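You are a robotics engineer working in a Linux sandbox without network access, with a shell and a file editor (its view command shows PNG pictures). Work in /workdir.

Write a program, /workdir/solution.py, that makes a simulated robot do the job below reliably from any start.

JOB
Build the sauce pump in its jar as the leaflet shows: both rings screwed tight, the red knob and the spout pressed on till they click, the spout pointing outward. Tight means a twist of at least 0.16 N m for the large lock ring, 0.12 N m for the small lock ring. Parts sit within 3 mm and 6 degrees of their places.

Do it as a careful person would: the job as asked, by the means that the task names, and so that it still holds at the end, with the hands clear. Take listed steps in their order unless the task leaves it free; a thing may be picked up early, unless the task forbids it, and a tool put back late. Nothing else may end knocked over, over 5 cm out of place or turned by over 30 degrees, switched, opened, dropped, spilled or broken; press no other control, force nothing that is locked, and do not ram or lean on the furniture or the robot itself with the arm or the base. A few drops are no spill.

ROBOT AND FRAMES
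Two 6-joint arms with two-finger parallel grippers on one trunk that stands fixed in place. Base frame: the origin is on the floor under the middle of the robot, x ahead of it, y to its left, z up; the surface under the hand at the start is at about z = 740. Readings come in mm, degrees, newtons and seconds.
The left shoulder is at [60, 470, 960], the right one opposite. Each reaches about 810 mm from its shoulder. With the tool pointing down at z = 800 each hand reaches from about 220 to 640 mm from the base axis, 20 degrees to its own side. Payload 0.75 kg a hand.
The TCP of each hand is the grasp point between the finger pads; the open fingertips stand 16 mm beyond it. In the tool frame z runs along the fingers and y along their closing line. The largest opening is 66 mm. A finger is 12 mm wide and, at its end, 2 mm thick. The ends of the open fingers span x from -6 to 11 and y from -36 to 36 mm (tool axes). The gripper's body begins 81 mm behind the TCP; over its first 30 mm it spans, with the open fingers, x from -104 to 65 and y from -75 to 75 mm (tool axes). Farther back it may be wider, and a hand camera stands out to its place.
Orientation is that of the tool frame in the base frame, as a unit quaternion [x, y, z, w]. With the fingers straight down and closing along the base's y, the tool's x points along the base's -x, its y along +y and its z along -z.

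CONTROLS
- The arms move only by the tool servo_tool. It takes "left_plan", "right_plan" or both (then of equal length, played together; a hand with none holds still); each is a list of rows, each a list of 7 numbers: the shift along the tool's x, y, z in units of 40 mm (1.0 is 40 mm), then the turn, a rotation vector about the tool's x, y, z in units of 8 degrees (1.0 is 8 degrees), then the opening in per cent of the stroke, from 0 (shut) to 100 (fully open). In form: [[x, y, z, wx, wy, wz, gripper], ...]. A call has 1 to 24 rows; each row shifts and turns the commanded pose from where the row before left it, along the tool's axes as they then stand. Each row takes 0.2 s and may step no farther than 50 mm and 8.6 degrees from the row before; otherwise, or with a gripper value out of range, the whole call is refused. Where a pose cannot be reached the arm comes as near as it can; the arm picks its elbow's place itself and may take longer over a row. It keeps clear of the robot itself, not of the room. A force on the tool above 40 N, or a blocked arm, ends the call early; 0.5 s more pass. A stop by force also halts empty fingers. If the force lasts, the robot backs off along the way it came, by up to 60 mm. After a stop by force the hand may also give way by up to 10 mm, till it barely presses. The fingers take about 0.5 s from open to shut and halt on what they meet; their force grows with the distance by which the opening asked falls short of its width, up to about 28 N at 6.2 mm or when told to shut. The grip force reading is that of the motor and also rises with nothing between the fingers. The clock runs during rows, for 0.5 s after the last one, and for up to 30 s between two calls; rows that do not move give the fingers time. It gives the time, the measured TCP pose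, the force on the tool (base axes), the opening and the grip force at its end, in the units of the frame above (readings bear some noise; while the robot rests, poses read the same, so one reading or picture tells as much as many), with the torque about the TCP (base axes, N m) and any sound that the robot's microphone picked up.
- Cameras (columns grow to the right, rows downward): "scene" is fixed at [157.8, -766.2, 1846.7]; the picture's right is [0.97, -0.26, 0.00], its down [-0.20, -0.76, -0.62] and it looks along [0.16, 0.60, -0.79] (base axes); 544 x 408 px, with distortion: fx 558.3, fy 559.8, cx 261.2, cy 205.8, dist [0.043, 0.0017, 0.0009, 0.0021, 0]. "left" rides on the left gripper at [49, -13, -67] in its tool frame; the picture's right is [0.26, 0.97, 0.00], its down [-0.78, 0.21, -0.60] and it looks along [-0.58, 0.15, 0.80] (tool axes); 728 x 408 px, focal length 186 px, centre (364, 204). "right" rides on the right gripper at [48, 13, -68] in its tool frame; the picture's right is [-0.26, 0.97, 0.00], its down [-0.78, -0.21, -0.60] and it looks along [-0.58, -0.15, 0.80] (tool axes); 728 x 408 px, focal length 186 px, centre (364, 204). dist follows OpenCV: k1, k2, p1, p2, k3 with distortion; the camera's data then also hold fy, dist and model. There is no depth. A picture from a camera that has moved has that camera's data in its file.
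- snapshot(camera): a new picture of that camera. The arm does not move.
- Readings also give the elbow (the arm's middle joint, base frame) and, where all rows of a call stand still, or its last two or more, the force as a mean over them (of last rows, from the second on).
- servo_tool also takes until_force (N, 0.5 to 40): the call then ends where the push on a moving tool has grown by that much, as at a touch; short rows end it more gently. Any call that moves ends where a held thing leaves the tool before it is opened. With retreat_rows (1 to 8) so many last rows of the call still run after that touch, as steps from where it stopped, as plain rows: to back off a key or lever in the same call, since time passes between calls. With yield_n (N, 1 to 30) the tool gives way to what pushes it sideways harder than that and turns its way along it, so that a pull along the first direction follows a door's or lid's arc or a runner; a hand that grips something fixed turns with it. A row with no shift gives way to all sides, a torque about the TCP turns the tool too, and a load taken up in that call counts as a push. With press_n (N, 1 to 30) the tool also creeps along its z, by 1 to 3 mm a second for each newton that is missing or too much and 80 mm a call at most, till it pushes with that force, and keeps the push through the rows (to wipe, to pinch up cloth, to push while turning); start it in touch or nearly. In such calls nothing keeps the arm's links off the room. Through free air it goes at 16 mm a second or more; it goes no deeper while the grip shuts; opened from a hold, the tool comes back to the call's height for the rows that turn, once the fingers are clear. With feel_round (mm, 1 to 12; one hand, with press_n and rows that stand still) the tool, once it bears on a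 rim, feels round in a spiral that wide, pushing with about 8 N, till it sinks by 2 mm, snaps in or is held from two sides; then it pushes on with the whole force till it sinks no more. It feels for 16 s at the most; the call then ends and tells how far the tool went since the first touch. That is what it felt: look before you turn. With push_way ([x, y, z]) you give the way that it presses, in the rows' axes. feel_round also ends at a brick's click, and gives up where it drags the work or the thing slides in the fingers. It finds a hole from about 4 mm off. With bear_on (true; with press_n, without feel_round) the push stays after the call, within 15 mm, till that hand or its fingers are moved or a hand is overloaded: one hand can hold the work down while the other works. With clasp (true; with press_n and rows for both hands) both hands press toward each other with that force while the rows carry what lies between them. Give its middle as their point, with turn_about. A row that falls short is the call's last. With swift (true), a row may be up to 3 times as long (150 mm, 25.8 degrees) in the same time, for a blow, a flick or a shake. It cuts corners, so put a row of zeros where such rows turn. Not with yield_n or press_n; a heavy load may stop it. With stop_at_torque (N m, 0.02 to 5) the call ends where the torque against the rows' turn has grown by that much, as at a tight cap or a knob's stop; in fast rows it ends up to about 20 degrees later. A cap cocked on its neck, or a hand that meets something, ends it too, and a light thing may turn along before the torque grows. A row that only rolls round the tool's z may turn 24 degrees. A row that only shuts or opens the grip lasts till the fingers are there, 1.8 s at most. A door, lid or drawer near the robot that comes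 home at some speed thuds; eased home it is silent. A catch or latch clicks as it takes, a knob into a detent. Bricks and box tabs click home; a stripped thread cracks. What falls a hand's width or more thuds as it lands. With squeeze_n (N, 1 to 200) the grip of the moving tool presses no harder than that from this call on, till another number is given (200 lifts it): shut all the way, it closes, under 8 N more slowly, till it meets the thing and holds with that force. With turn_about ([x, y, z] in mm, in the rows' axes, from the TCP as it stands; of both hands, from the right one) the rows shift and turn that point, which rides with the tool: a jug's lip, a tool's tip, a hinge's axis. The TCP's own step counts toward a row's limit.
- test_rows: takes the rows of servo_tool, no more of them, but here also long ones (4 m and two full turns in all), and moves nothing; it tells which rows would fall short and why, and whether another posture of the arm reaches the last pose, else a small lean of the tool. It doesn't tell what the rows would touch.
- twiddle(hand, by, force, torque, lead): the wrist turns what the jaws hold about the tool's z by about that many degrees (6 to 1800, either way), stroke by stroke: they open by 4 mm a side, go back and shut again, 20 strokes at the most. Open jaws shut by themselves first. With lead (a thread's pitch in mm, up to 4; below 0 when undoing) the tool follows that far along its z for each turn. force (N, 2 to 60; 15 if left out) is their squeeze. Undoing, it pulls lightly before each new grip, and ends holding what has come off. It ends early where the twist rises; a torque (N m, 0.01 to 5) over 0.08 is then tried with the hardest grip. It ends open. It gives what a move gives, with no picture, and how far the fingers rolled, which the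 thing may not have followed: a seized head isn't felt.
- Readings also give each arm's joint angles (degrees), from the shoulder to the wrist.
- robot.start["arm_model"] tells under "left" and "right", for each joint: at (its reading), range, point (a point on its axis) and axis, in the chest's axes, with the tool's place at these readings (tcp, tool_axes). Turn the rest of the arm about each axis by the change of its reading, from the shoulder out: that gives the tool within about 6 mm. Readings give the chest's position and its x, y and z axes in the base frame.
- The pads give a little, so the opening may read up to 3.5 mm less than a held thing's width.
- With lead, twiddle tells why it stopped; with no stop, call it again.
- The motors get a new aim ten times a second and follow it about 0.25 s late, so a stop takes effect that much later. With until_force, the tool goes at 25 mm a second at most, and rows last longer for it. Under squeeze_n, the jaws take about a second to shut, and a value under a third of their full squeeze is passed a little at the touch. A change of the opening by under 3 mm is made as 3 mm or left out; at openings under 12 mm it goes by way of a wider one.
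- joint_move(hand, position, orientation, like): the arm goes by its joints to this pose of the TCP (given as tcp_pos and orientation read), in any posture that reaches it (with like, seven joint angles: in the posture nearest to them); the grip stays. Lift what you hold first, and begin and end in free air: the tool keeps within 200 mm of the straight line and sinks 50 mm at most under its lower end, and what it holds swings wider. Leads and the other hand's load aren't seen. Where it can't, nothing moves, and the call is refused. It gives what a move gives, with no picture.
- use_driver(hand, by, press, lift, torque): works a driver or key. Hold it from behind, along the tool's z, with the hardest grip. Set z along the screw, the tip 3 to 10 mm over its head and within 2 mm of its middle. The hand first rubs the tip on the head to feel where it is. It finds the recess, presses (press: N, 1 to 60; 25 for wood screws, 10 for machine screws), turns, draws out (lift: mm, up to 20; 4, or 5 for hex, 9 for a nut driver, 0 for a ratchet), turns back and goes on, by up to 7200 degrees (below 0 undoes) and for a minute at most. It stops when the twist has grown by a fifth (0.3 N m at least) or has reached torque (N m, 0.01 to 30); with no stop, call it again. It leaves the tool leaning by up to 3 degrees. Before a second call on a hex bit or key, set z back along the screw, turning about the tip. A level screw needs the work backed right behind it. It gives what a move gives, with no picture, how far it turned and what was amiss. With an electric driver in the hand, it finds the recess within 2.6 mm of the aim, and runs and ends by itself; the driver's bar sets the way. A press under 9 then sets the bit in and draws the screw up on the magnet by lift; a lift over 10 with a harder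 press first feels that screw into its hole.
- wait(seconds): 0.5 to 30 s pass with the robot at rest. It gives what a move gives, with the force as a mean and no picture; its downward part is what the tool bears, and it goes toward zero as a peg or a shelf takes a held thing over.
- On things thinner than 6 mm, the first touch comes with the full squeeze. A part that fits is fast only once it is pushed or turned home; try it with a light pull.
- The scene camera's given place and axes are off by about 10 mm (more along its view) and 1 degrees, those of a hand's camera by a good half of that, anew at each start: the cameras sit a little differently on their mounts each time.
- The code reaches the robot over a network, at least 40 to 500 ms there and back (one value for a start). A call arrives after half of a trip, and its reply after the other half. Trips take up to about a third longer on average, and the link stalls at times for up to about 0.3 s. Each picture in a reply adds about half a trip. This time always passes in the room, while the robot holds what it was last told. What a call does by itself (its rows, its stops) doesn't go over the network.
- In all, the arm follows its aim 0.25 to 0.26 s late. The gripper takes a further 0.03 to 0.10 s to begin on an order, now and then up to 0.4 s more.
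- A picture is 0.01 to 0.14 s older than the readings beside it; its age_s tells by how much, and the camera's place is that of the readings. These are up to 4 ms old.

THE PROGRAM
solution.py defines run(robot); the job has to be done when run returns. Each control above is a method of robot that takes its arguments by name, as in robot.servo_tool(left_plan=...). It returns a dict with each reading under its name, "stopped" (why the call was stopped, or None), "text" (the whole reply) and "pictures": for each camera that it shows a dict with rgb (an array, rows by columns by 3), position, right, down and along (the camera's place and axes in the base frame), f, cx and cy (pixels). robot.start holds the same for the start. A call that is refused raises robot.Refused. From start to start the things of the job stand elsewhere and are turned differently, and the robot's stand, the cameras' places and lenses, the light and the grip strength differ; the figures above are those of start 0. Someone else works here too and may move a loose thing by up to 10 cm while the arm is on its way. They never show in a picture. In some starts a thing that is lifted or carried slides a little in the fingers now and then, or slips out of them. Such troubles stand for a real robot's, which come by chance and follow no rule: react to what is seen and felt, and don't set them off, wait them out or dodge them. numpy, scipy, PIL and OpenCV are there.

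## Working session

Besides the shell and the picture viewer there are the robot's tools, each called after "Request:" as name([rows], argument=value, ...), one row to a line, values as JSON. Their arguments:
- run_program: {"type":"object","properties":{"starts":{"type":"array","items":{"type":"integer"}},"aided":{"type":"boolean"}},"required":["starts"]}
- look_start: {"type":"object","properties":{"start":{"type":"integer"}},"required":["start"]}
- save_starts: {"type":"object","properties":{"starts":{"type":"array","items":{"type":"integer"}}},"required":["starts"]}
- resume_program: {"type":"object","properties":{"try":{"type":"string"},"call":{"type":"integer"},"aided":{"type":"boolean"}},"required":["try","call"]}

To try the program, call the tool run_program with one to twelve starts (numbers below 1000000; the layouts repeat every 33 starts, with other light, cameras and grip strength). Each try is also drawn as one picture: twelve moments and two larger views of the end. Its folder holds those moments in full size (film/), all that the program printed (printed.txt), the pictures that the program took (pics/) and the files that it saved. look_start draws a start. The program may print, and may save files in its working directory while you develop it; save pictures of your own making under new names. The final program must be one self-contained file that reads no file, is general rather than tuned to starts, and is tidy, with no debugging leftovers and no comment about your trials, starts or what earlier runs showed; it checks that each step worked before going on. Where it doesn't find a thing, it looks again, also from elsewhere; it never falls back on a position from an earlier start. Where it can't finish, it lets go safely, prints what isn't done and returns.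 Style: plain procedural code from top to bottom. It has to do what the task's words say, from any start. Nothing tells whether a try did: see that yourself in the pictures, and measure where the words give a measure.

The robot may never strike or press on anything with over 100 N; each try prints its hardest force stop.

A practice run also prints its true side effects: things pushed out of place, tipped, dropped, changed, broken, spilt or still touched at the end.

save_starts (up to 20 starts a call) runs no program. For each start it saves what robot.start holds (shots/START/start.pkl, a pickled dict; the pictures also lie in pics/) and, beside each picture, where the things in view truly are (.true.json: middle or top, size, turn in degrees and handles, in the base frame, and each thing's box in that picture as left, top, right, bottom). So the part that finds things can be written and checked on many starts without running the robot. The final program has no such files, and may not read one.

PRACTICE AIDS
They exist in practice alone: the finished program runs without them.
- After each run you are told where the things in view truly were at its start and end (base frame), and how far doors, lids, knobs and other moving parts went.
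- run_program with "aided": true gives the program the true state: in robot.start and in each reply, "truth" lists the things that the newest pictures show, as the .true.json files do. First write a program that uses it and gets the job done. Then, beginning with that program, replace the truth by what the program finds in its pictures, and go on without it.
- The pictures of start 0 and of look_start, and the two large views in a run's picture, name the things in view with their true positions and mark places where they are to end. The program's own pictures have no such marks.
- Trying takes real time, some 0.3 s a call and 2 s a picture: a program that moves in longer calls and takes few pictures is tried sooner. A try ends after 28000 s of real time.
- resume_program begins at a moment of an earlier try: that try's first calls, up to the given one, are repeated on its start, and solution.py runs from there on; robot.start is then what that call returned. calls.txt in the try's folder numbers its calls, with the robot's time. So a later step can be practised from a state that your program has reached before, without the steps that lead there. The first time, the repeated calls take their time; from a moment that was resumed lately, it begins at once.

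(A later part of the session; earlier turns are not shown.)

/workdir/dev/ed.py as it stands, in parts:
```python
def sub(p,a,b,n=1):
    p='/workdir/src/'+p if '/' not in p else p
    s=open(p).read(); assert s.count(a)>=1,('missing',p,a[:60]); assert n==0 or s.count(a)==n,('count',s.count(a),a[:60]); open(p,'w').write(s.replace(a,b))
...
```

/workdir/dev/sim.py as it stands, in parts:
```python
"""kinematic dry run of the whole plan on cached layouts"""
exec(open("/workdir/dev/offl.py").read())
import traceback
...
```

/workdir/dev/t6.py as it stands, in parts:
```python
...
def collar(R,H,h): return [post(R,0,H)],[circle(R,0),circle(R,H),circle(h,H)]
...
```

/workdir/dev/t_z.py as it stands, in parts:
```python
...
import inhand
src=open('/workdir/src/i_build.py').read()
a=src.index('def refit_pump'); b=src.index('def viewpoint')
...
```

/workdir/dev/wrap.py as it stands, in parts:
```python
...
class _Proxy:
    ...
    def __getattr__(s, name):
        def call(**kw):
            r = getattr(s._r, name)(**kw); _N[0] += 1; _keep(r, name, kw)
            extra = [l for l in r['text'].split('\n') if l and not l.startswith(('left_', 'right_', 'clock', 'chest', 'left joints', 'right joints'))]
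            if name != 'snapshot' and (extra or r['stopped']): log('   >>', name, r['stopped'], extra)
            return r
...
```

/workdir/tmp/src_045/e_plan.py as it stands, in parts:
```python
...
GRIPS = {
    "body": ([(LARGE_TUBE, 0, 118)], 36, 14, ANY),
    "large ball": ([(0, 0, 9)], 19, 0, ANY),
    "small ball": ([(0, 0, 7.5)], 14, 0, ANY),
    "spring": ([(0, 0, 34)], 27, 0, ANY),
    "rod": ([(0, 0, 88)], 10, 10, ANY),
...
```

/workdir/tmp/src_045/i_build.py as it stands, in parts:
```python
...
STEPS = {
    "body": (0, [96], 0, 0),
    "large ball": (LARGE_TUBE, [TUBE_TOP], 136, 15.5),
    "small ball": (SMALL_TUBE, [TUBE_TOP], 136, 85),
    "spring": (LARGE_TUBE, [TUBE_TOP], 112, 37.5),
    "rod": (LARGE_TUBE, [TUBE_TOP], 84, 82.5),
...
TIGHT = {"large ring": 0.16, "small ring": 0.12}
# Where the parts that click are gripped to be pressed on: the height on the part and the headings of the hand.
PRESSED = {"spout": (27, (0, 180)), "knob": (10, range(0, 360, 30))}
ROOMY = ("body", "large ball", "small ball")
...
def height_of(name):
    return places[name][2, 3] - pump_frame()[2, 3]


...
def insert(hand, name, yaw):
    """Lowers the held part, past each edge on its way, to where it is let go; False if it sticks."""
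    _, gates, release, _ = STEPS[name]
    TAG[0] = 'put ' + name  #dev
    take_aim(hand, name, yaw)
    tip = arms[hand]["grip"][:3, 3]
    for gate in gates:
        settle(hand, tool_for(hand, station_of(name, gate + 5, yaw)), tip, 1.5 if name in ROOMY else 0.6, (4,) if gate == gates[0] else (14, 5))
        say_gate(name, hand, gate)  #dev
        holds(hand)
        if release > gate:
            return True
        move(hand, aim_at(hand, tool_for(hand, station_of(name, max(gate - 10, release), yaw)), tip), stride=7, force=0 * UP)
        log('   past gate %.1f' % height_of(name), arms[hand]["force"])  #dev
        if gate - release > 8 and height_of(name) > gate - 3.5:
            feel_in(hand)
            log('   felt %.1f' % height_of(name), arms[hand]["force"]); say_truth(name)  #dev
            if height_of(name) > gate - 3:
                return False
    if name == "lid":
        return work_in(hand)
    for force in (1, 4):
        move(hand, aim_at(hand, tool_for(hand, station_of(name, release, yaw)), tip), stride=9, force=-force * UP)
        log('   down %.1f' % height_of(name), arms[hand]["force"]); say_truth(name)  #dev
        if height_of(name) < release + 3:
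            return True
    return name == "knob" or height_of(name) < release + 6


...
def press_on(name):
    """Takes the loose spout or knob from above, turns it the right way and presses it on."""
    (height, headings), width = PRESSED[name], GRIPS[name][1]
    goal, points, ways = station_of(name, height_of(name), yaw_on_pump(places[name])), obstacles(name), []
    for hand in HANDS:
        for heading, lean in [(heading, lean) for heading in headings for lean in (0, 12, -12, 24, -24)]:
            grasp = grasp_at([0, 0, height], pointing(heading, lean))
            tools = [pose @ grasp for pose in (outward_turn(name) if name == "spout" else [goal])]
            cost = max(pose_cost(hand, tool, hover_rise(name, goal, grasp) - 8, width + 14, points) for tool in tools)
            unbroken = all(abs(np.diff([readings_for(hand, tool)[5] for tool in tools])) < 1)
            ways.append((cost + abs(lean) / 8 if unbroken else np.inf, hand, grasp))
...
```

```bash
cd /workdir/dev; python3 - <<'EOF'
from ed import *
sub('i_build.py','''# Where the parts that click are gripped to be pressed on: the height on the part and the headings of the hand.
PRESSED = {"spout": (27, (0, 180)), "knob": (10, range(0, 360, 30))}''','''# Where the parts that click are gripped to be pressed on: the height on the part, its width there and the headings
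# of the hand. The fingertips bear on top of the spout's collar.
PRESSED = {"spout": (39.5, 12, (0, 180)), "knob": (10, 40, range(0, 360, 30))}''')
sub('i_build.py','(height, headings), width = PRESSED[name], GRIPS[name][1]','height, width, headings = PRESSED[name]')
sub('i_build.py','if gate - release > 8 and','if gate - release > 7 and')
sub('i_build.py','return name == "knob" or height_of(name) < release + 6','return height_of(name) < release + 6')
sub('wrap.py'.join(['/workdir/dev/','']),"not l.startswith(('left_',","not l.startswith(('stops so far', 'left_',")
EOF
cat > e22.py <<'EOF'
for _n in list(STEPS):
    if _n not in ('body','spout'): del STEPS[_n]
EOF
cd ..; dev/build.sh dev/e22.py
```

```text
(no output)
```

Request:
run_program(starts=[112,107,116], aided=true)

```text
start 112: the program ran to its end; ended at 271 s after 164 calls; force stops 0; side effects: none; picture: runs/046_start112/film.png
truly, at the start (base frame, mm): pump jar middle [472.0, -30.0, 796.0], turned -87.0 degrees; pump body middle [565.0, 306.0, 806.0], turned 8.0 degrees; large valve ball middle [593.0, -26.0, 749.0], turned 133.0 degrees; small valve ball middle [481.0, -212.0, 747.0], turned 72.0 degrees; pump spring middle [469.0, 86.0, 762.0], turned -20.0 degrees; piston rod middle [455.0, 310.0, 798.0], turned 96.0 degrees; pump lid middle [422.0, 198.0, 751.0], turned -16.0 degrees; guide bush middle [414.0, 372.0, 751.0], turned -72.0 degrees; portion collar middle [620.0, 102.0, 745.0], turned -24.0 degrees; portion collar middle [383.0, 96.0, 745.0], turned -50.0 degrees; large lock ring middle [397.0, -165.0, 754.0], turned -13.0 degrees; small lock ring middle [394.0, -315.0, 747.0], turned 53.0 degrees; plunger knob middle [287.0, 24.0, 751.0], turned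 157.0 degrees; pump spout middle [544.0, -346.0, 751.0], turned 93.0 degrees; drying block middle [555.0, -220.0, 750.0], turned -90.0 degrees; wooden grip middle [480.0, 410.0, 780.0], turned 90.0 degrees
truly, at the end (base frame, mm): pump jar middle [315.0, -22.0, 796.0], turned -88.0 degrees; pump body middle [314.0, -21.0, 822.0], turned -88.0 degrees; large valve ball middle [593.0, -26.0, 749.0], turned 133.0 degrees; small valve ball middle [481.0, -212.0, 747.0], turned 72.0 degrees; pump spring middle [469.0, 86.0, 762.0], turned -20.0 degrees; piston rod middle [455.0, 310.0, 798.0], turned 96.0 degrees; pump lid middle [422.0, 198.0, 751.0], turned -16.0 degrees; guide bush middle [414.0, 372.0, 751.0], turned -72.0 degrees; portion collar middle [620.0, 102.0, 745.0], turned -24.0 degrees; portion collar middle [383.0, 96.0, 745.0], turned -50.0 degrees; large lock ring middle [397.0, -165.0, 754.0], turned -13.0 degrees; small lock ring middle [394.0, -315.0, 747.0], turned 53.0 degrees; plunger knob middle [314.0, -225.0, 751.0], turned 142.0 degrees; pump spout middle [316.0, -88.0, 905.0], turned -88.0 degrees; end knob middle [390.0, 430.0, 750.0], turned 90.0 degrees; wooden grip middle [480.0, 410.0, 780.0], turned 90.0 degrees
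The pump is built.

start 107: the program ran to its end; ended at 282 s after 185 calls; force stops 0; side effects: none; picture: runs/046_start107/film.png
truly, at the start (base frame, mm): pump jar middle [436.0, 43.0, 796.0], turned -93.0 degrees; pump body middle [316.0, 378.0, 806.0], turned -50.0 degrees; large valve ball middle [468.0, 232.0, 749.0], turned -56.0 degrees; small valve ball middle [425.0, -306.0, 747.0], turned 173.0 degrees; pump spring middle [561.0, 369.0, 762.0], turned -110.0 degrees; piston rod middle [484.0, 323.0, 798.0], turned 83.0 degrees; pump lid middle [350.0, 225.0, 751.0], turned -93.0 degrees; guide bush middle [313.0, 94.0, 751.0], turned -160.0 degrees; portion collar middle [585.0, 185.0, 745.0], turned -66.0 degrees; portion collar middle [257.0, -165.0, 745.0], turned 164.0 degrees; large lock ring middle [390.0, -137.0, 754.0], turned -27.0 degrees; small lock ring middle [313.0, -80.0, 747.0], turned -176.0 degrees; plunger knob middle [392.0, -245.0, 751.0], turned -111.0 degrees; pump spout middle [586.0, -77.0, 751.0], turned 115.0 degrees; drying block middle [505.0, -170.0, 750.0], turned -90.0 degrees
truly, at the end (base frame, mm): pump jar middle [276.0, 48.0, 796.0], turned -92.0 degrees; pump body middle [277.0, 47.0, 822.0], turned -94.0 degrees; large valve ball middle [468.0, 232.0, 749.0], turned -56.0 degrees; small valve ball middle [425.0, -306.0, 747.0], turned 173.0 degrees; pump spring middle [561.0, 369.0, 762.0], turned -110.0 degrees; piston rod middle [484.0, 323.0, 798.0], turned 83.0 degrees; pump lid middle [350.0, 225.0, 751.0], turned -93.0 degrees; guide bush middle [323.0, -195.0, 751.0], turned -67.0 degrees; portion collar middle [585.0, 185.0, 745.0], turned -66.0 degrees; portion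 collar middle [257.0, -165.0, 745.0], turned 164.0 degrees; large lock ring middle [390.0, -137.0, 754.0], turned -27.0 degrees; small lock ring middle [313.0, -80.0, 747.0], turned -176.0 degrees; plunger knob middle [392.0, -245.0, 751.0], turned -111.0 degrees; pump spout middle [274.0, -20.0, 905.0], turned -90.0 degrees; wooden grip middle [430.0, 460.0, 780.0], turned 90.0 degrees; end knob middle [340.0, 480.0, 750.0], turned 90.0 degrees
The pump is built.

start 116: the program ran to its end; ended at 285 s after 197 calls; force stops 0; side effects: none; picture: runs/046_start116/film.png
truly, at the start (base frame, mm): pump jar middle [491.0, 133.0, 796.0], turned -152.0 degrees; pump body middle [577.0, 412.0, 806.0], turned -123.0 degrees; large valve ball middle [312.0, 53.0, 749.0], turned 59.0 degrees; small valve ball middle [454.0, -24.0, 767.0], turned -75.0 degrees; pump spring middle [552.0, 271.0, 762.0], turned 38.0 degrees; piston rod middle [488.0, 379.0, 798.0], turned 92.0 degrees; pump lid middle [297.0, 376.0, 751.0], turned -86.0 degrees; guide bush middle [260.0, 188.0, 751.0], turned 133.0 degrees; portion collar middle [399.0, -22.0, 745.0], turned 118.0 degrees; portion collar middle [296.0, -12.0, 745.0], turned -58.0 degrees; large lock ring middle [382.0, -98.0, 754.0], turned -84.0 degrees; small lock ring middle [390.0, -165.0, 747.0], turned -110.0 degrees; plunger knob middle [301.0, -206.0, 751.0], turned -173.0 degrees; pump spout middle [631.0, -214.0, 751.0], turned -136.0 degrees; drying block middle [492.0, -74.0, 750.0], turned -68.0 degrees; wooden grip middle [430.0, 510.0, 780.0], turned 90.0 degrees
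truly, at the end (base frame, mm): pump jar middle [292.0, 26.0, 796.0], turned -149.0 degrees; pump body middle [293.0, 27.0, 822.0], turned -150.0 degrees; large valve ball middle [286.0, -105.0, 749.0], turned 59.0 degrees; small valve ball middle [454.0, -24.0, 767.0], turned -75.0 degrees; pump spring middle [552.0, 271.0, 762.0], turned 38.0 degrees; piston rod middle [488.0, 379.0, 798.0], turned 92.0 degrees; pump lid middle [297.0, 376.0, 751.0], turned -86.0 degrees; guide bush middle [260.0, 188.0, 751.0], turned 133.0 degrees; portion collar middle [399.0, -22.0, 745.0], turned 118.0 degrees; portion collar middle [377.0, -250.0, 745.0], turned -61.0 degrees; large lock ring middle [382.0, -98.0, 754.0], turned -84.0 degrees; small lock ring middle [390.0, -165.0, 747.0], turned -110.0 degrees; plunger knob middle [301.0, -206.0, 751.0], turned -173.0 degrees; pump spout middle [235.0, -7.0, 905.0], turned -150.0 degrees; wooden grip middle [430.0, 510.0, 780.0], turned 90.0 degrees; end knob middle [340.0, 530.0, 750.0], turned 90.0 degrees
The pump is built.
```

```bash
cd /workdir; ls runs | tail -8; wc -l src/*; cat dev/build.sh
```

```text
045_start112
045_start114
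045_start115
045_start119
045_start121
046_start107
046_start112
046_start116
   174 src/a_kin.py
   105 src/a_shapes.py
   162 src/b_cam.py
    79 src/c_calib.py
   199 src/d_move.py
   234 src/e_plan.py
   274 src/f_find.py
   272 src/g_hand.py
   118 src/h_jar.py
   498 src/i_build.py
  2115 total
#!/bin/sh
cd /workdir; cat src/[a-y]_*.py dev/wrap.py dev/aid.py "$1" > solution.py; python3 -m py_compile solution.py
```

```bash
cd /workdir; for s in 112 107 116; do echo == $s; grep -n -E "pushed|SEAT|in hand|click" runs/046_start$s/log.txt | cut -c1-260; done
```

```text
== 112
41: 117.0 #60    in hand knob [ 0.19  0.14 -0.27] [-0.11  0.23 -0.06] share 0.69 n 113
43: 121.4 #62    in hand knob [ 0.14  0.01 -0.38] [-0.03 -0.14 -0.02] share 0.70 n 113
79: 178.5 #102    in hand body [ 0.27  0.07 -0.04] [ 0.2   2.5  -0.15] share 0.47 n 170
80: 184.9 #104    in hand body [ 0.08 -0.01 -0.39] [ 0.23  2.1  -0.  ] share 0.44 n 170
83: 186.9 #106    in hand body [ 0.05  0.03 -0.09] [-0.12  1.98 -0.07] share 0.45 n 171
96: 201.1 #117    SEAT body -0.3 tilt 0.4 share 0.57 yaw 179.8
110: 216.6 #128    in hand spout [ 1.67 -0.01  0.27] [ 0.18 -0.07  0.35] share 0.48 n 155
111: 224.9 #131    in hand spout [-0.01  0.01 -0.08] [-0.04 -0.47 -0.01] share 0.49 n 156
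114: 226.9 #133    in hand spout [-0.03  0.01 -0.01] [-0.02 -0.11  0.11] share 0.50 n 156
125: 239.4 #143    SEAT spout 1.9 tilt 0.2 share 0.70 yaw -43.5
135: 251.0 #151    in hand spout [-0.04  0.06 -0.26] [ 0.1   0.28 -0.07] share 0.58 n 78
136: 255.4 #153    pushed 6 None 115.82445532855661 [-0.5 -1.3  6.9]
137: 256.5 #154    pushed 12 None 115.62439233475413 [-1.  -1.7 16.3]
138: 257.6 #155    pushed 16 None 114.44091976514505 [ 0.1 -2.1 18.5]
140: 258.7 #156    pushed 20 snap 112.95691534878995 [ 1.2 -0.9 23.5]
144: 264.7 #162    SEAT spout 1.4 tilt 0.4 share 0.53 yaw -1.3
== 107
41: 105.4 #59    in hand bush [ 1.32 -0.4   0.02] [0.1  0.93 0.01] share 0.53 n 144
43: 111.1 #61    in hand bush [-0.06 -0.03 -0.12] [-0.07 -0.5  -0.  ] share 0.47 n 145
79: 165.8 #100    in hand body [-0.44  0.07  0.14] [ 0.44 -0.61 -0.17] share 0.62 n 140
80: 171.2 #102    in hand body [-0.11 -0.04  0.1 ] [ 0.06  0.6  -0.12] share 0.57 n 139
83: 172.7 #104    in hand body [-0.03 -0.    0.1 ] [ 0.03  0.04 -0.02] share 0.54 n 139
94: 184.6 #115    SEAT body -1.0 tilt 0.8 share 0.59 yaw 179.7
109: 201.0 #126    in hand spout [0.82 0.21 0.06] [0.03 0.03 0.1 ] share 0.52 n 145
111: 204.0 #128    in hand spout [ 0.04  0.09 -0.06] [-0.01  0.19 -0.04] share 0.43 n 144
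125: 226.5 #145    in hand spout [-0.19 -0.24 -0.11] [-0.19 -0.41  0.35] share 0.44 n 211
126: 237.7 #148    in hand spout [-0.05  0.03 -0.16] [-0.32  0.41  0.03] share 0.53 n 211
129: 239.4 #150    in hand spout [-0.04  0.01 -0.04] [-0.05  0.02  0.05] share 0.52 n 211
140: 254.0 #164    SEAT spout 2.5 tilt 0.5 share 0.57 yaw 46.2
150: 264.9 #172    in hand spout [-0.34  0.1   0.89] [-0.13  0.24 -0.2 ] share 0.47 n 139
151: 268.7 #174    pushed 6 None 117.53600669378216 [ 0.3  0.3 12.7]
152: 269.7 #175    pushed 12 None 117.43597572212786 [ 0.6  1.1 17.7]
153: 270.6 #176    pushed 16 None 117.33590833128005 [ 1.2 -2.1 23.2]
155: 271.6 #177    pushed 20 snap 115.97302641117142 [ 2.  -0.2 24.9]
159: 276.7 #183    SEAT spout 0.3 tilt 0.9 share 0.56 yaw 2.0
== 116
41: 103.5 #59    in hand large ball [ 1.89 -0.01  0.13] [ 0.    0.57 -0.01] share 0.38 n 30
43: 106.6 #61    in hand large ball [-0.04 -0.05 -0.56] [ 0.01 -0.23 -0.  ] share 0.28 n 30
66: 146.3 #90    in hand first collar [-0.    0.08  0.04] [-0.16 -0.51  0.01] share 0.53 n 79
68: 150.5 #92    in hand first collar [-0.17  0.   -1.16] [-0.07 -0.22  0.  ] share 0.61 n 74
106: 203.9 #135    in hand body [-0.    0.14 -0.01] [ 0.74 -0.89 -0.37] share 0.41 n 194
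107: 212.0 #138    in hand body [-0.2   0.02  0.18] [ 0.26 -0.3  -0.21] share 0.38 n 194
110: 214.6 #140    in hand body [-0.09 -0.02  0.  ] [ 0.01 -0.06  0.11] share 0.41 n 194
121: 227.4 #151    SEAT body -0.9 tilt 0.3 share 0.54 yaw -179.4
135: 240.7 #162    in hand spout [-0.11  0.14 -0.28] [0.28 0.07 0.45] share 0.51 n 206
136: 246.6 #164    in hand spout [-0.03  0.07 -0.07] [-0.05 -0.18 -0.11] share 0.50 n 208
139: 248.5 #166    in hand spout [-0.01  0.02  0.03] [-0.04  0.09 -0.03] share 0.52 n 207
150: 259.2 #176    SEAT spout 1.8 tilt 0.2 share 0.65 yaw 0.7
160: 269.9 #184    in hand spout [-0.01  0.07  1.27] [-0.03  0.75  0.35] share 0.51 n 101
161: 272.4 #186    pushed 6 None 118.14686093368152 [-0.7 -3.  10.7]
162: 273.4 #187    pushed 12 None 117.94818820997546 [-0.6 -0.7 14.7]
163: 274.3 #188    pushed 16 None 117.86562994001179 [-1.1 -1.9 21.2]
165: 275.3 #189    pushed 20 snap 116.85897807160336 [ 1.6  3.5 26.2]
169: 280.6 #195    SEAT spout 2.0 tilt 0.0 share 0.59 yaw 0.1
```

```bash
cd /workdir; sed -n 1,260p src/i_build.py
```

```text
# ---------------------------------------------------------------- building

BODY_IN_JAR, ROD_TOP = 16.0, 197.5
# The steps of the leaflet. For each part, on the pump body: its tube, the heights at which it has to find
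# its way in, the height at which it is let go and the height at which it ends.
STEPS = {
    "body": (0, [96], 0, 0),
    "large ball": (LARGE_TUBE, [TUBE_TOP], 136, 15.5),
    "small ball": (SMALL_TUBE, [TUBE_TOP], 136, 85),
    "spring": (LARGE_TUBE, [TUBE_TOP], 112, 37.5),
    "rod": (LARGE_TUBE, [TUBE_TOP], 84, 82.5),
    "lid": (0, [ROD_TOP, TUBE_TOP - 5, 97], 90, 90),
    "bush": (LARGE_TUBE, [ROD_TOP, TUBE_TOP], 124.7, 124.7),
    "large ring": (LARGE_TUBE, [ROD_TOP, 136], 119, 112),
    "small ring": (SMALL_TUBE, [TUBE_TOP], 119, 112),
    "first collar": (LARGE_TUBE, [ROD_TOP], 148.5, 147.5),
    "second collar": (LARGE_TUBE, [ROD_TOP], 158.8, 157.8),
    "spout": (SMALL_TUBE, [TUBE_TOP], 118, 116),
    "knob": (LARGE_TUBE, [ROD_TOP], 190, 186),
}
TIGHT = {"large ring": 0.16, "small ring": 0.12}
# Where the parts that click are gripped to be pressed on: the height on the part, its width there and the headings
# of the hand. The fingertips bear on top of the spout's collar.
PRESSED = {"spout": (39.5, 12, (0, 180)), "knob": (10, 40, range(0, 360, 30))}
ROOMY = ("body", "large ball", "small ball")


def pump_frame():
    return places["body"] if "body" in built else places["jar"] @ upright(0, 0, BODY_IN_JAR)


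def station_of(name, height, yaw=0.0):
    """The pose of a part on its way in; at the end the lid follows the jar."""
    pose = pump_frame() @ upright(STEPS[name][0], 0, height, yaw)
    if name == "lid" and height < 110:
        pose = upright(*places["jar"][:2, 3], pose[2, 3], yaw_of(pose) + wrap(2 * (yaw_of(places["jar"]) - yaw_of(pose))) / 2)
    return pose


def height_of(name):
    return places[name][2, 3] - pump_frame()[2, 3]


def yaw_on_pump(pose):
    return wrap(yaw_of(pose) - yaw_of(pump_frame()))


def pump_shape(*more):
    """The tubes and what sits fast on them as one shape in the pump's frame, and the names of these parts."""
    names = [name for name in built if name in ("body", "bush", *TIGHT, *more)] or ["jar"]
    joined = {"solids": [], "sides": [], "lines": []}
    for name in names:
        pose = inverse(pump_frame()) @ places[name]
        joined["lines"] += [apply(pose, line) for line in SHAPES[name]["lines"]]
        for key in ("solids", "sides"):
            joined[key] += [solid(*(apply(pose, ring) for ring in piece["rings"])) for piece in SHAPES[name][key]]
    return make_shape(**joined), names


def refit_pump(views, shift):
    """Corrects the place of the jar and of all that is in it; returns the share of its edges that were found, and their number."""
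    found = []
    for (shape, names), spread, search in ((pump_shape("lid"), shift, 14), (pump_shape(), 1, 0)):
        before = pump_frame()
        frame = upright(*before[:2, 3], state["table"] + BODY_IN_JAR, yaw_of(before)) if search else before
        correction, share, count = fit_edges(shape, [frame] * len(views), views, [spread, spread, 2 if search else 1, 0, 0, spread / 80], names, search)
        for name in ["jar", *built]:
            places[name] = frame @ correction @ inverse(before) @ places[name]
            for view in views:
                view["things"][name] = places[name], SHAPES[name]["solids"]
        found.append((share, count))
        log('   pump', ps(pump_frame()), 'moved', correction[:3, 3], 'share %.2f n %d' % (share, count))  #dev
    return found[0]


def viewpoint(hand, pose):
    """A pose near the given one from which the camera sees the pump past the load."""
    arm, found = arms[hand], [(0, pose)]
    side, points, (shape, names) = unit(pose[:3, 1] * [1, 1, 0]), obstacles(), pump_shape()
    for ahead, aside in ((20, 0), (35, 0), (15, 45), (15, -45), (0, 90), (0, -90)):
        tool = shifted(pose, ahead * np.cross(side, UP) + aside * side + 6 * UP)
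        if reach_margin(hand, tool) > 1 and room(hand, tool, arm["width"], points) > 5:
            things = {name: (tool @ arm["grip"] if name == arm["load"] else place, SHAPES[name]["solids"]) for name, place in places.items()}
            view = {**state["view"], "tool": tool, "pose": tool @ arm["mount"], "width": arm["width"], "things": things}
            found.append((len(visible_edges(shape, pump_frame(), view, names)) / (1 + abs(aside) / 70 + ahead / 200), tool))
    return max(found, key=lambda item: item[0])[1]


def feel_in(hand):
    """Lets the hand feel round for the opening under its load."""
    way = true_pose(hand)[:3, :3].T @ -UP
    take_readings(state["robot"].servo_tool(**{hand + "_plan": [[0.0] * 7] * 4}, press_n=7, feel_round=4, push_way=way.tolist()))
    forget_command(hand)


def take_aim(hand, name, yaw):
    """Brings the held part over its place, while the camera checks how it is held and where the pump stands."""
    gate, views = STEPS[name][1][0], []
    go(hand, viewpoint(hand, tool_for(hand, station_of(name, gate + HOVER, yaw))))
    for shift in (3, 1):
        holds(hand)
        views.append(look(hand))
        refit_load(hand, views[-1])
        if shift > 1 or name != "lid":
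            share, count = refit_pump(views, shift)
            if count > 30 and share < (0.13 if built else 0.26):
                state["lost"]["jar"] = places["jar"]
                raise RuntimeError("the jar is not where it was")
        move(hand, tool_for(hand, station_of(name, gate + 11 + 2 * shift, yaw)), stride=15)


def insert(hand, name, yaw):
    """Lowers the held part, past each edge on its way, to where it is let go; False if it sticks."""
    _, gates, release, _ = STEPS[name]
    TAG[0] = 'put ' + name  #dev
    take_aim(hand, name, yaw)
    tip = arms[hand]["grip"][:3, 3]
    for gate in gates:
        settle(hand, tool_for(hand, station_of(name, gate + 5, yaw)), tip, 1.5 if name in ROOMY else 0.6, (4,) if gate == gates[0] else (14, 5))
        say_gate(name, hand, gate)  #dev
        holds(hand)
        if release > gate:
            return True
        move(hand, aim_at(hand, tool_for(hand, station_of(name, max(gate - 10, release), yaw)), tip), stride=7, force=0 * UP)
        log('   past gate %.1f' % height_of(name), arms[hand]["force"])  #dev
        if gate - release > 7 and height_of(name) > gate - 3.5:
            feel_in(hand)
            log('   felt %.1f' % height_of(name), arms[hand]["force"]); say_truth(name)  #dev
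            if height_of(name) > gate - 3:
                return False
    if name == "lid":
        return work_in(hand)
    for force in (1, 4):
        move(hand, aim_at(hand, tool_for(hand, station_of(name, release, yaw)), tip), stride=9, force=-force * UP)
        log('   down %.1f' % height_of(name), arms[hand]["force"]); say_truth(name)  #dev
        if height_of(name) < release + 3:
            return True
    return height_of(name) < release + 6


def work_in(hand):
    """Stirs the lid round on the jar's rim, with a light push, till its lip is in all round."""
    seat = STEPS["lid"][3]
    for attempt in range(4):
        if attempt % 2:
            feel_in(hand)
        else:
            middle, angles = station_of("lid", height_of("lid")), np.arange(1, 21) * np.pi / 5
            sizes = np.minimum(np.minimum(angles, angles[-1] - angles) / 1.9, 1)
            move(hand, *(tool_for(hand, middle @ upright(5 * size * np.cos(angle), 5 * size * np.sin(angle), 0, 0.07 * size * np.sin(1.5 * angle)))
                         for size, angle in zip(sizes, angles)), stride=10, force=np.array([0.01, 0, -4]))
        move(hand, aim_at(hand, tool_for(hand, station_of("lid", seat)), arms[hand]["grip"][:3, 3]), stride=7, force=-3 * UP)
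        log('   worked %.1f' % height_of("lid"), arms[hand]["force"]); say_truth("lid")  #dev
        if height_of("lid") < seat + 2:
            return True
    return height_of("lid") < seat + 4


def press_home(hand):
    """Pushes the held part down, harder and harder, till it clicks."""
    start, name = true_pose(hand), arms[hand]["load"]
    for force in (6, 12, 16, 20, 23, 26, 29):
        if name in state["clicked"] or move(hand, shifted(start, (true_pose(hand) - start)[2, 3] * UP), force=-force * UP):
            break
        log('   pushed', force, state["reply"].get("heard"), height_of(name), arms[hand]["force"])  #dev
    move(hand, shifted(start, (true_pose(hand) - start)[2, 3] * UP), force=0 * UP)


# ---------------------------------------------------------------- checking each step

def seat_of(name, yaw=0.0):
    """Where a part should be by now: the rings rest higher till they are screwed down."""
    return station_of(name, STEPS[name][3] + 6 * (name in TIGHT and name not in built), yaw)


def sits(name, slack):
    """Whether the part, as it was last seen, is in its place and no higher than by the slack."""
    off = places[name][:3, 3] - seat_of(name)[:3, 3]
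    return np.hypot(*off[:2]) < 6 and -6.5 < off[2] < slack and tilt_of(places[name]) < 8


def two_views(hand):
    """Pictures from where the hand has drawn back to, and from a little farther on."""
    views, pose = [look(hand)], true_pose(hand)
    move(hand, raised(hand, shifted(pose, 45 * unit(np.cross(pose[:3, 1], UP))), pose[2, 3] + 10))
    return views + [look(hand)]


def seen_on_pump(name, views):
    """Corrects the place of a part on the pump; False if it does not show there."""
    refit_pump(views, 2)
    before, spread = places[name], [0.7, 0.7, 4, 0.015, 0.015, 0 if name in ROUND else 0.01 if name == "lid" else 0.06]
    share = refit(name, views, [2, 2, 3, 0.02, 0.02, 0.03] if name == "body" else spread)
    log('   SEAT', name, '%.1f' % (places[name][2, 3] - seat_of(name)[2, 3]), 'tilt %.1f' % tilt_of(places[name]), 'share %.2f' % share, 'yaw %.1f' % np.degrees(yaw_on_pump(places[name]))); say_truth(name, 'jar', 'body')  #dev
    if share < 0.24:
        places[name] = before
    return share >= 0.24


def seen_inside(name):
    """Looks straight down a tube, where a ball or the spring shows much darker than the rim."""
    top, points = station_of(name, TUBE_TOP)[:3, 3], obstacles()
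    hand = nearest_hand(top)
    eye = arms[hand]["mount"][:3, 3]
    pose = min((make_pose(top + 112 * UP - rotation @ eye, rotation) for rotation in map(pointing, ANY)),
               key=lambda pose: pose_cost(hand, pose, 0, arms[hand]["width"], points))
    TAG[0] = 'peek ' + name  #dev
    make_way(hand)
    go(hand, pose)
    settle(hand, pose, eye, 2)
    view = look(hand)
    refit_pump([view], 2)
    rim = apply(station_of(name, TUBE_TOP), circle(16.4 if STEPS[name][0] == LARGE_TUBE else 10.2, 0))
    rim, inside = (sample(tones(view), project(view, points)[None])[0, :, 0]
                   for points in (rim, apply(seat_of(name), SHAPES[name]["corners"] * [0.85, 0.85, 0.8])))
    log('   INSIDE', name, np.percentile(inside, [25, 50]) - np.median(rim)); say_truth(name)  #dev
    return np.percentile(inside, 25) < np.median(rim) - (0.8 if name == "spring" else 1.1)


# ---------------------------------------------------------------- the steps

def make_reachable(name, onward):
    """Moves a part, or what stands in its way, so that it can be taken better; False if nothing can be moved."""
    log('RELAY', name)  #dev
    return (any(park(name, between=between, onward=onward) for between in (name in ROUND, name not in ROUND))
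            or park(name, between=True) or any(map(park, loose_neighbours(name, 38))) or park(name))


def take(name):
    """Picks a part up so that it can go to its place, by way of free spots if need be; returns the hand and its yaw there."""
    _, gates, release, _ = STEPS[name]
    angles = ANY if name in ROUND else {"body": (0, 180), "lid": (0,), "spout": range(-135, 136, 15)}[name]
    state["leeway"] = 0
    for _ in range(8):
        onward = task_for(name, turns_of(station_of(name, release), angles), gates[0] - release)
        way = plan(onward, places[name], np.abs(angles) / 60 * (name == "spout"))
        if way["cost"] < np.inf:
            if pick(name, way):
                return way["hand"], yaw_on_pump(way["goal"])
        elif not make_reachable(name, onward):
            if state["leeway"]:
                break
            state["leeway"] = 4
    raise RuntimeError("the %s cannot be picked up" % name)


def place(name):
    """Takes a part and leaves it in its place on the pump."""
    slack = 2.8 if name == "lid" else 6.5
    if not built:
        place_jar()
    if not sits(name, slack):
        hand, yaw = take(name)
        if not insert(hand, name, yaw):
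            lift_clear(hand)
            if not insert(hand, name, yaw):
                raise RuntimeError("the %s does not go in" % name)
        if name == "knob":
            press_home(hand)
        let_go(hand)
```

```bash
cd /workdir; sed -n 260,500p src/i_build.py
```

```text
        let_go(hand)
        places[name] = seat_of(name, yaw)
        if not (seen_inside(name) if name in ENCLOSED else seen_on_pump(name, two_views(hand))):
            lose(name)
            raise RuntimeError("the %s does not show in its place" % name)
    if not sits(name, slack):
        raise RuntimeError("the %s does not sit right" % name)
    if name == "body":
        places[name] = upright(*places[name][:3, 3], yaw_of(places[name]))
    else:
        places[name] = seat_of(name, yaw_on_pump(places[name]))
    built.append(name)


def free_arc(hand, name, point, opening):
    """The hand upright over the point at the start of its widest free turn, and that turn in degrees."""
    points, start = obstacles(name, "body"), make_pose(point, pointing(0))
    start = start @ upright(0, 0, 0, np.radians(-160) - readings_for(hand, start)[5])
    best, run = (start, 0), 0
    for angle in range(0, 321, 10):
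        pose = start @ upright(0, 0, 0, np.radians(angle))
        run = run + 10 if reach_margin(hand, shifted(pose, 30 * UP)) > 0 and room(hand, pose, opening, points) > -3 else 0
        best = max(best, (pose @ upright(0, 0, 0, np.radians(10 - run)), run - 10), key=lambda found: found[1])
    return best


def stroke(hand, name, arc):
    """Turns a ring by up to the arc and rolls back open; returns how far it turned and whether it took the full twist."""
    before = arms[hand]["joints"][5]
    if abs(set_opening(hand, 0, squeeze_n=20) - GRIPS[name][1]) > 5:
        raise RuntimeError("the %s is not between the fingers" % name)
    rest = state["reply"][hand + "_moment"][2]  #dev
    stopped = roll(hand, arc, 16, stop_at_torque=1.4 * TIGHT[name])
    log('   stroke %.0f' % np.degrees(arms[hand]["joints"][5] - before), stopped, 'moment', rest, state["reply"][hand + "_moment"], arms[hand]["force"], arms[hand]["width"]); say_truth(name, 'jar')  #dev
    tight = False
    for _ in range(16 if stopped else 0):
        roll(hand, 1.5, 1)
        log('   more %.1f' % np.degrees(arms[hand]["joints"][5] - before), state["reply"][hand + "_moment"])  #dev
        tight = state["reply"][hand + "_moment"][2] > TIGHT[name] + 0.14
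        if tight:
            break
    turned = np.degrees(arms[hand]["joints"][5] - before)
    set_opening(hand, GRIPS[name][1] + 10)
    roll(hand, -turned, 23)
    return turned, tight


def screw(name):
    """Turns a ring down stroke by stroke until it takes well over the twist that counts as tight."""
    opening, height, rise = {"large ring": (57, 142, 85), "small ring": (43, 133, 45)}[name]
    hand = nearest_hand(places[name][:3, 3])
    start, arc = free_arc(hand, name, station_of(name, height)[:3, 3], opening)
    TAG[0] = 'screw ' + name; log('SCREW', name, hand, arc)  #dev
    if arc < 40:
        raise RuntimeError("there is no room to turn the %s" % name)
    make_way(hand)
    arms[hand]["opening"] = opening
    go(hand, raised(hand, start, start[2, 3] + rise))
    move(hand, shifted(start, 35 * UP), stride=15)
    refit_pump([look(hand)], 2)
    start[:3, 3] = station_of(name, height)[:3, 3]
    total, stops = 0, 0
    for count in range(1700 // arc + 2):
        settle(hand, start, 0 * UP, 1.3, () if count else (20, 6))
        turned, tight = stroke(hand, name, arc)
        total, stops = total + turned, stops + 1 if tight else 0
        # A stop that comes before the thread can have ended is tried once more.
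        if stops >= (2 if total < 900 else 1):
            break
    back_off(hand, rise)
    places[name] = seat_of(name)
    log('   total %.0f' % total)  #dev
    down = seen_on_pump(name, two_views(hand)) and sits(name, 4.7)
    places[name] = seat_of(name)
    if not stops or not (down or total > 900):
        raise RuntimeError("the %s does not get tight" % name)


def outward_turn(name):
    """The poses through which the spout turns in its tube till it points outward."""
    yaw = yaw_on_pump(places[name])
    return [station_of(name, height_of(name), part) for part in np.linspace(yaw, 0, int(abs(yaw) / 0.25) + 2)]


def press_on(name):
    """Takes the loose spout or knob from above, turns it the right way and presses it on."""
    height, width, headings = PRESSED[name]
    goal, points, ways = station_of(name, height_of(name), yaw_on_pump(places[name])), obstacles(name), []
    for hand in HANDS:
        for heading, lean in [(heading, lean) for heading in headings for lean in (0, 12, -12, 24, -24)]:
            grasp = grasp_at([0, 0, height], pointing(heading, lean))
            tools = [pose @ grasp for pose in (outward_turn(name) if name == "spout" else [goal])]
            cost = max(pose_cost(hand, tool, hover_rise(name, goal, grasp) - 8, width + 14, points) for tool in tools)
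            unbroken = all(abs(np.diff([readings_for(hand, tool)[5] for tool in tools])) < 1)
            ways.append((cost + abs(lean) / 8 if unbroken else np.inf, hand, grasp))
    cost, hand, grasp = min(ways, key=lambda way: way[0])
    TAG[0] = 'press ' + name; log('PRESS', name, hand, cost, ps(goal @ grasp))  #dev
    if cost == np.inf:
        state["leeway"] += 2
        raise RuntimeError("the %s cannot be taken from above" % name)
    make_way(hand)
    rise, arms[hand]["opening"] = hover_rise(name, goal, grasp) - 6, min(width + 27, STROKE)
    go(hand, shifted(places[name] @ grasp, rise * UP))
    views = [look(hand)]
    refit_pump(views, 2)
    refit(name, views, [1, 1, 1.5, 0.03, 0.03, 0.06 * (name == "spout")])
    settle(hand, places[name] @ grasp, within=0.8, heights=(0.65 * rise, 0.33 * rise, 5))
    grip(hand, name, grasp, width)
    refit_load(hand, look(hand))
    if name == "spout":
        move(hand, *(tool_for(hand, pose) for pose in outward_turn(name)[1:]), stride=8, force=-2 * UP)
    press_home(hand)
    let_go(hand)
    places[name] = seat_of(name, yaw_on_pump(places[name]))
    seen_on_pump(name, two_views(hand))
    if name not in state["clicked"]:
        raise RuntimeError("the %s has not clicked" % name)
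    if name == "spout" and abs(yaw_on_pump(places[name])) > np.radians(4.5):
        raise RuntimeError("the spout does not point outward")


# ---------------------------------------------------------------- after a mishap

def put_aside(hand):
    """Sets the load down on a free spot: the right way up if that can be done, else as it hangs."""
    name, points = arms[hand]["load"], obstacles()
    for lying in (bench_rests(name), [lowered(name, places[name][:3, :3])]):
        for poses in islice(free_spots(name, lying), 40):
            costs = [putting_cost(hand, name, tool_for(hand, pose), 4, arms[hand]["span"], points) for pose in poses]
            if min(costs) < np.inf:
                return set_down(hand, poses[np.argmin(costs)])
    raise RuntimeError("there is no place to set the %s down" % name)


def free_hands():
    """Sets down what the hands still hold, and draws them back."""
    for hand in HANDS:
        arm, name = arms[hand], arms[hand]["load"]
        if name and name not in built:
            set_opening(hand, 0)
            if in_fingers(hand):
                lift_clear(hand)
                refit_load(hand, look(hand))
                put_aside(hand)
            else:
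                lose(name)
        arm["load"] = None
        if not arm["opening"]:
            set_opening(hand, arm["width"] + 11, rows=2)
        if room(hand, true_pose(hand), arm["width"], obstacles()) < 20 or true_pose(hand)[2, 3] < state["table"] + 150:
            back_off(hand, 70)


def find_jar_again():
    """Finds the jar after it has been moved; what is in it has gone along."""
    height = 260 if built else 165
    if refit_pump(views_round(middle_of("jar"), height), 3)[0] < (0.27 if built else 0.42):
        before = places["jar"]
        search("jar", middle_of("jar"), height)
        if np.cos(yaw_of(places["jar"]) - yaw_of(before)) < 0:
            places["jar"] = places["jar"] @ upright(0, 0, 0, np.pi)
        for name in built:
            places[name] = places["jar"] @ inverse(before) @ places[name]


def find_again(name, last):
    """Finds a thing that has gone astray; a part that was last over its place may have dropped into it."""
    if name in places:
        return find_jar_again()
    if "jar" in places and name == list(STEPS)[len(built)] and np.linalg.norm((seat_of(name) - last)[:2, 3]) < 50:
        places[name] = seat_of(name, yaw_on_pump(last))
        if (seen_inside(name) if name in ENCLOSED else seen_on_pump(name, views_round(middle_of(name), 165))) and sits(name, 12):
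            return
        del places[name]
    search(name, middle_of(name, last))


def persist(step, *arguments):
    """Does a step; after a mishap it frees the hands, finds what has gone astray and starts the step over."""
    for attempt in range(6):
        try:
            if attempt:
                free_hands()
            for name, last in list(state["lost"].items()):
                find_again(name, last)
                del state["lost"][name]
            return step(*arguments)
        except (RuntimeError, state["robot"].Refused) as trouble:
            print(trouble)
            log('TROUBLE', trouble)  #dev
    raise RuntimeError("too many mishaps")


# ---------------------------------------------------------------- the job

def look_round(robot):
    """Calibrates the hand cameras and finds the parts, the mat and what else stands on it."""
    start_arms(robot)
    views = [view_of(hand, robot.start["pictures"][hand]) for hand in HANDS] + survey(FIRST_SURVEY)
    if calibrate(views) < 600:
        views += survey(FIRST_SURVEY[::-1])
        calibrate(views)
    views += survey(SECOND_SURVEY)
    guesses = find_parts(views)
    state["table"] = np.median([pose[2, 3] for name, pose in places.items() if name != "spout"])
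    if "spout" in places:
        bed_down("spout")
    find_clutter(views)
    state["lost"] = {name: pose for name, pose in guesses.items() if name != "drying block"}
    if state["lost"]:
        persist(find_clutter, views)
    state["open mat"] = cKDTree(state["free cells"])
    for name in places: log('FOUND', name, ps(places[name])); say_truth(name)  #dev
    checkpoint('survey')  #dev


def run(robot):
    to_do = list(STEPS)
    try:
        look_round(robot)
        for name in STEPS:
            persist(place, name)
            if name in TIGHT:
                persist(screw, name)
            if name in PRESSED and (name == "spout" or name not in state["clicked"]):
                persist(press_on, name)
            to_do.remove(name)
            checkpoint(name)  #dev
    except Exception as trouble:
        log(_tb.format_exc())  #dev
        print("Stopped (%s). Not fitted: %s." % (trouble, ", ".join(to_do)))
        for _ in range(2):
            with suppress(Exception):
                free_hands()
    for hand in HANDS:
        with suppress(Exception):
            go(hand, home_pose(hand))
    if not to_do:
        print("The pump is built.")
```

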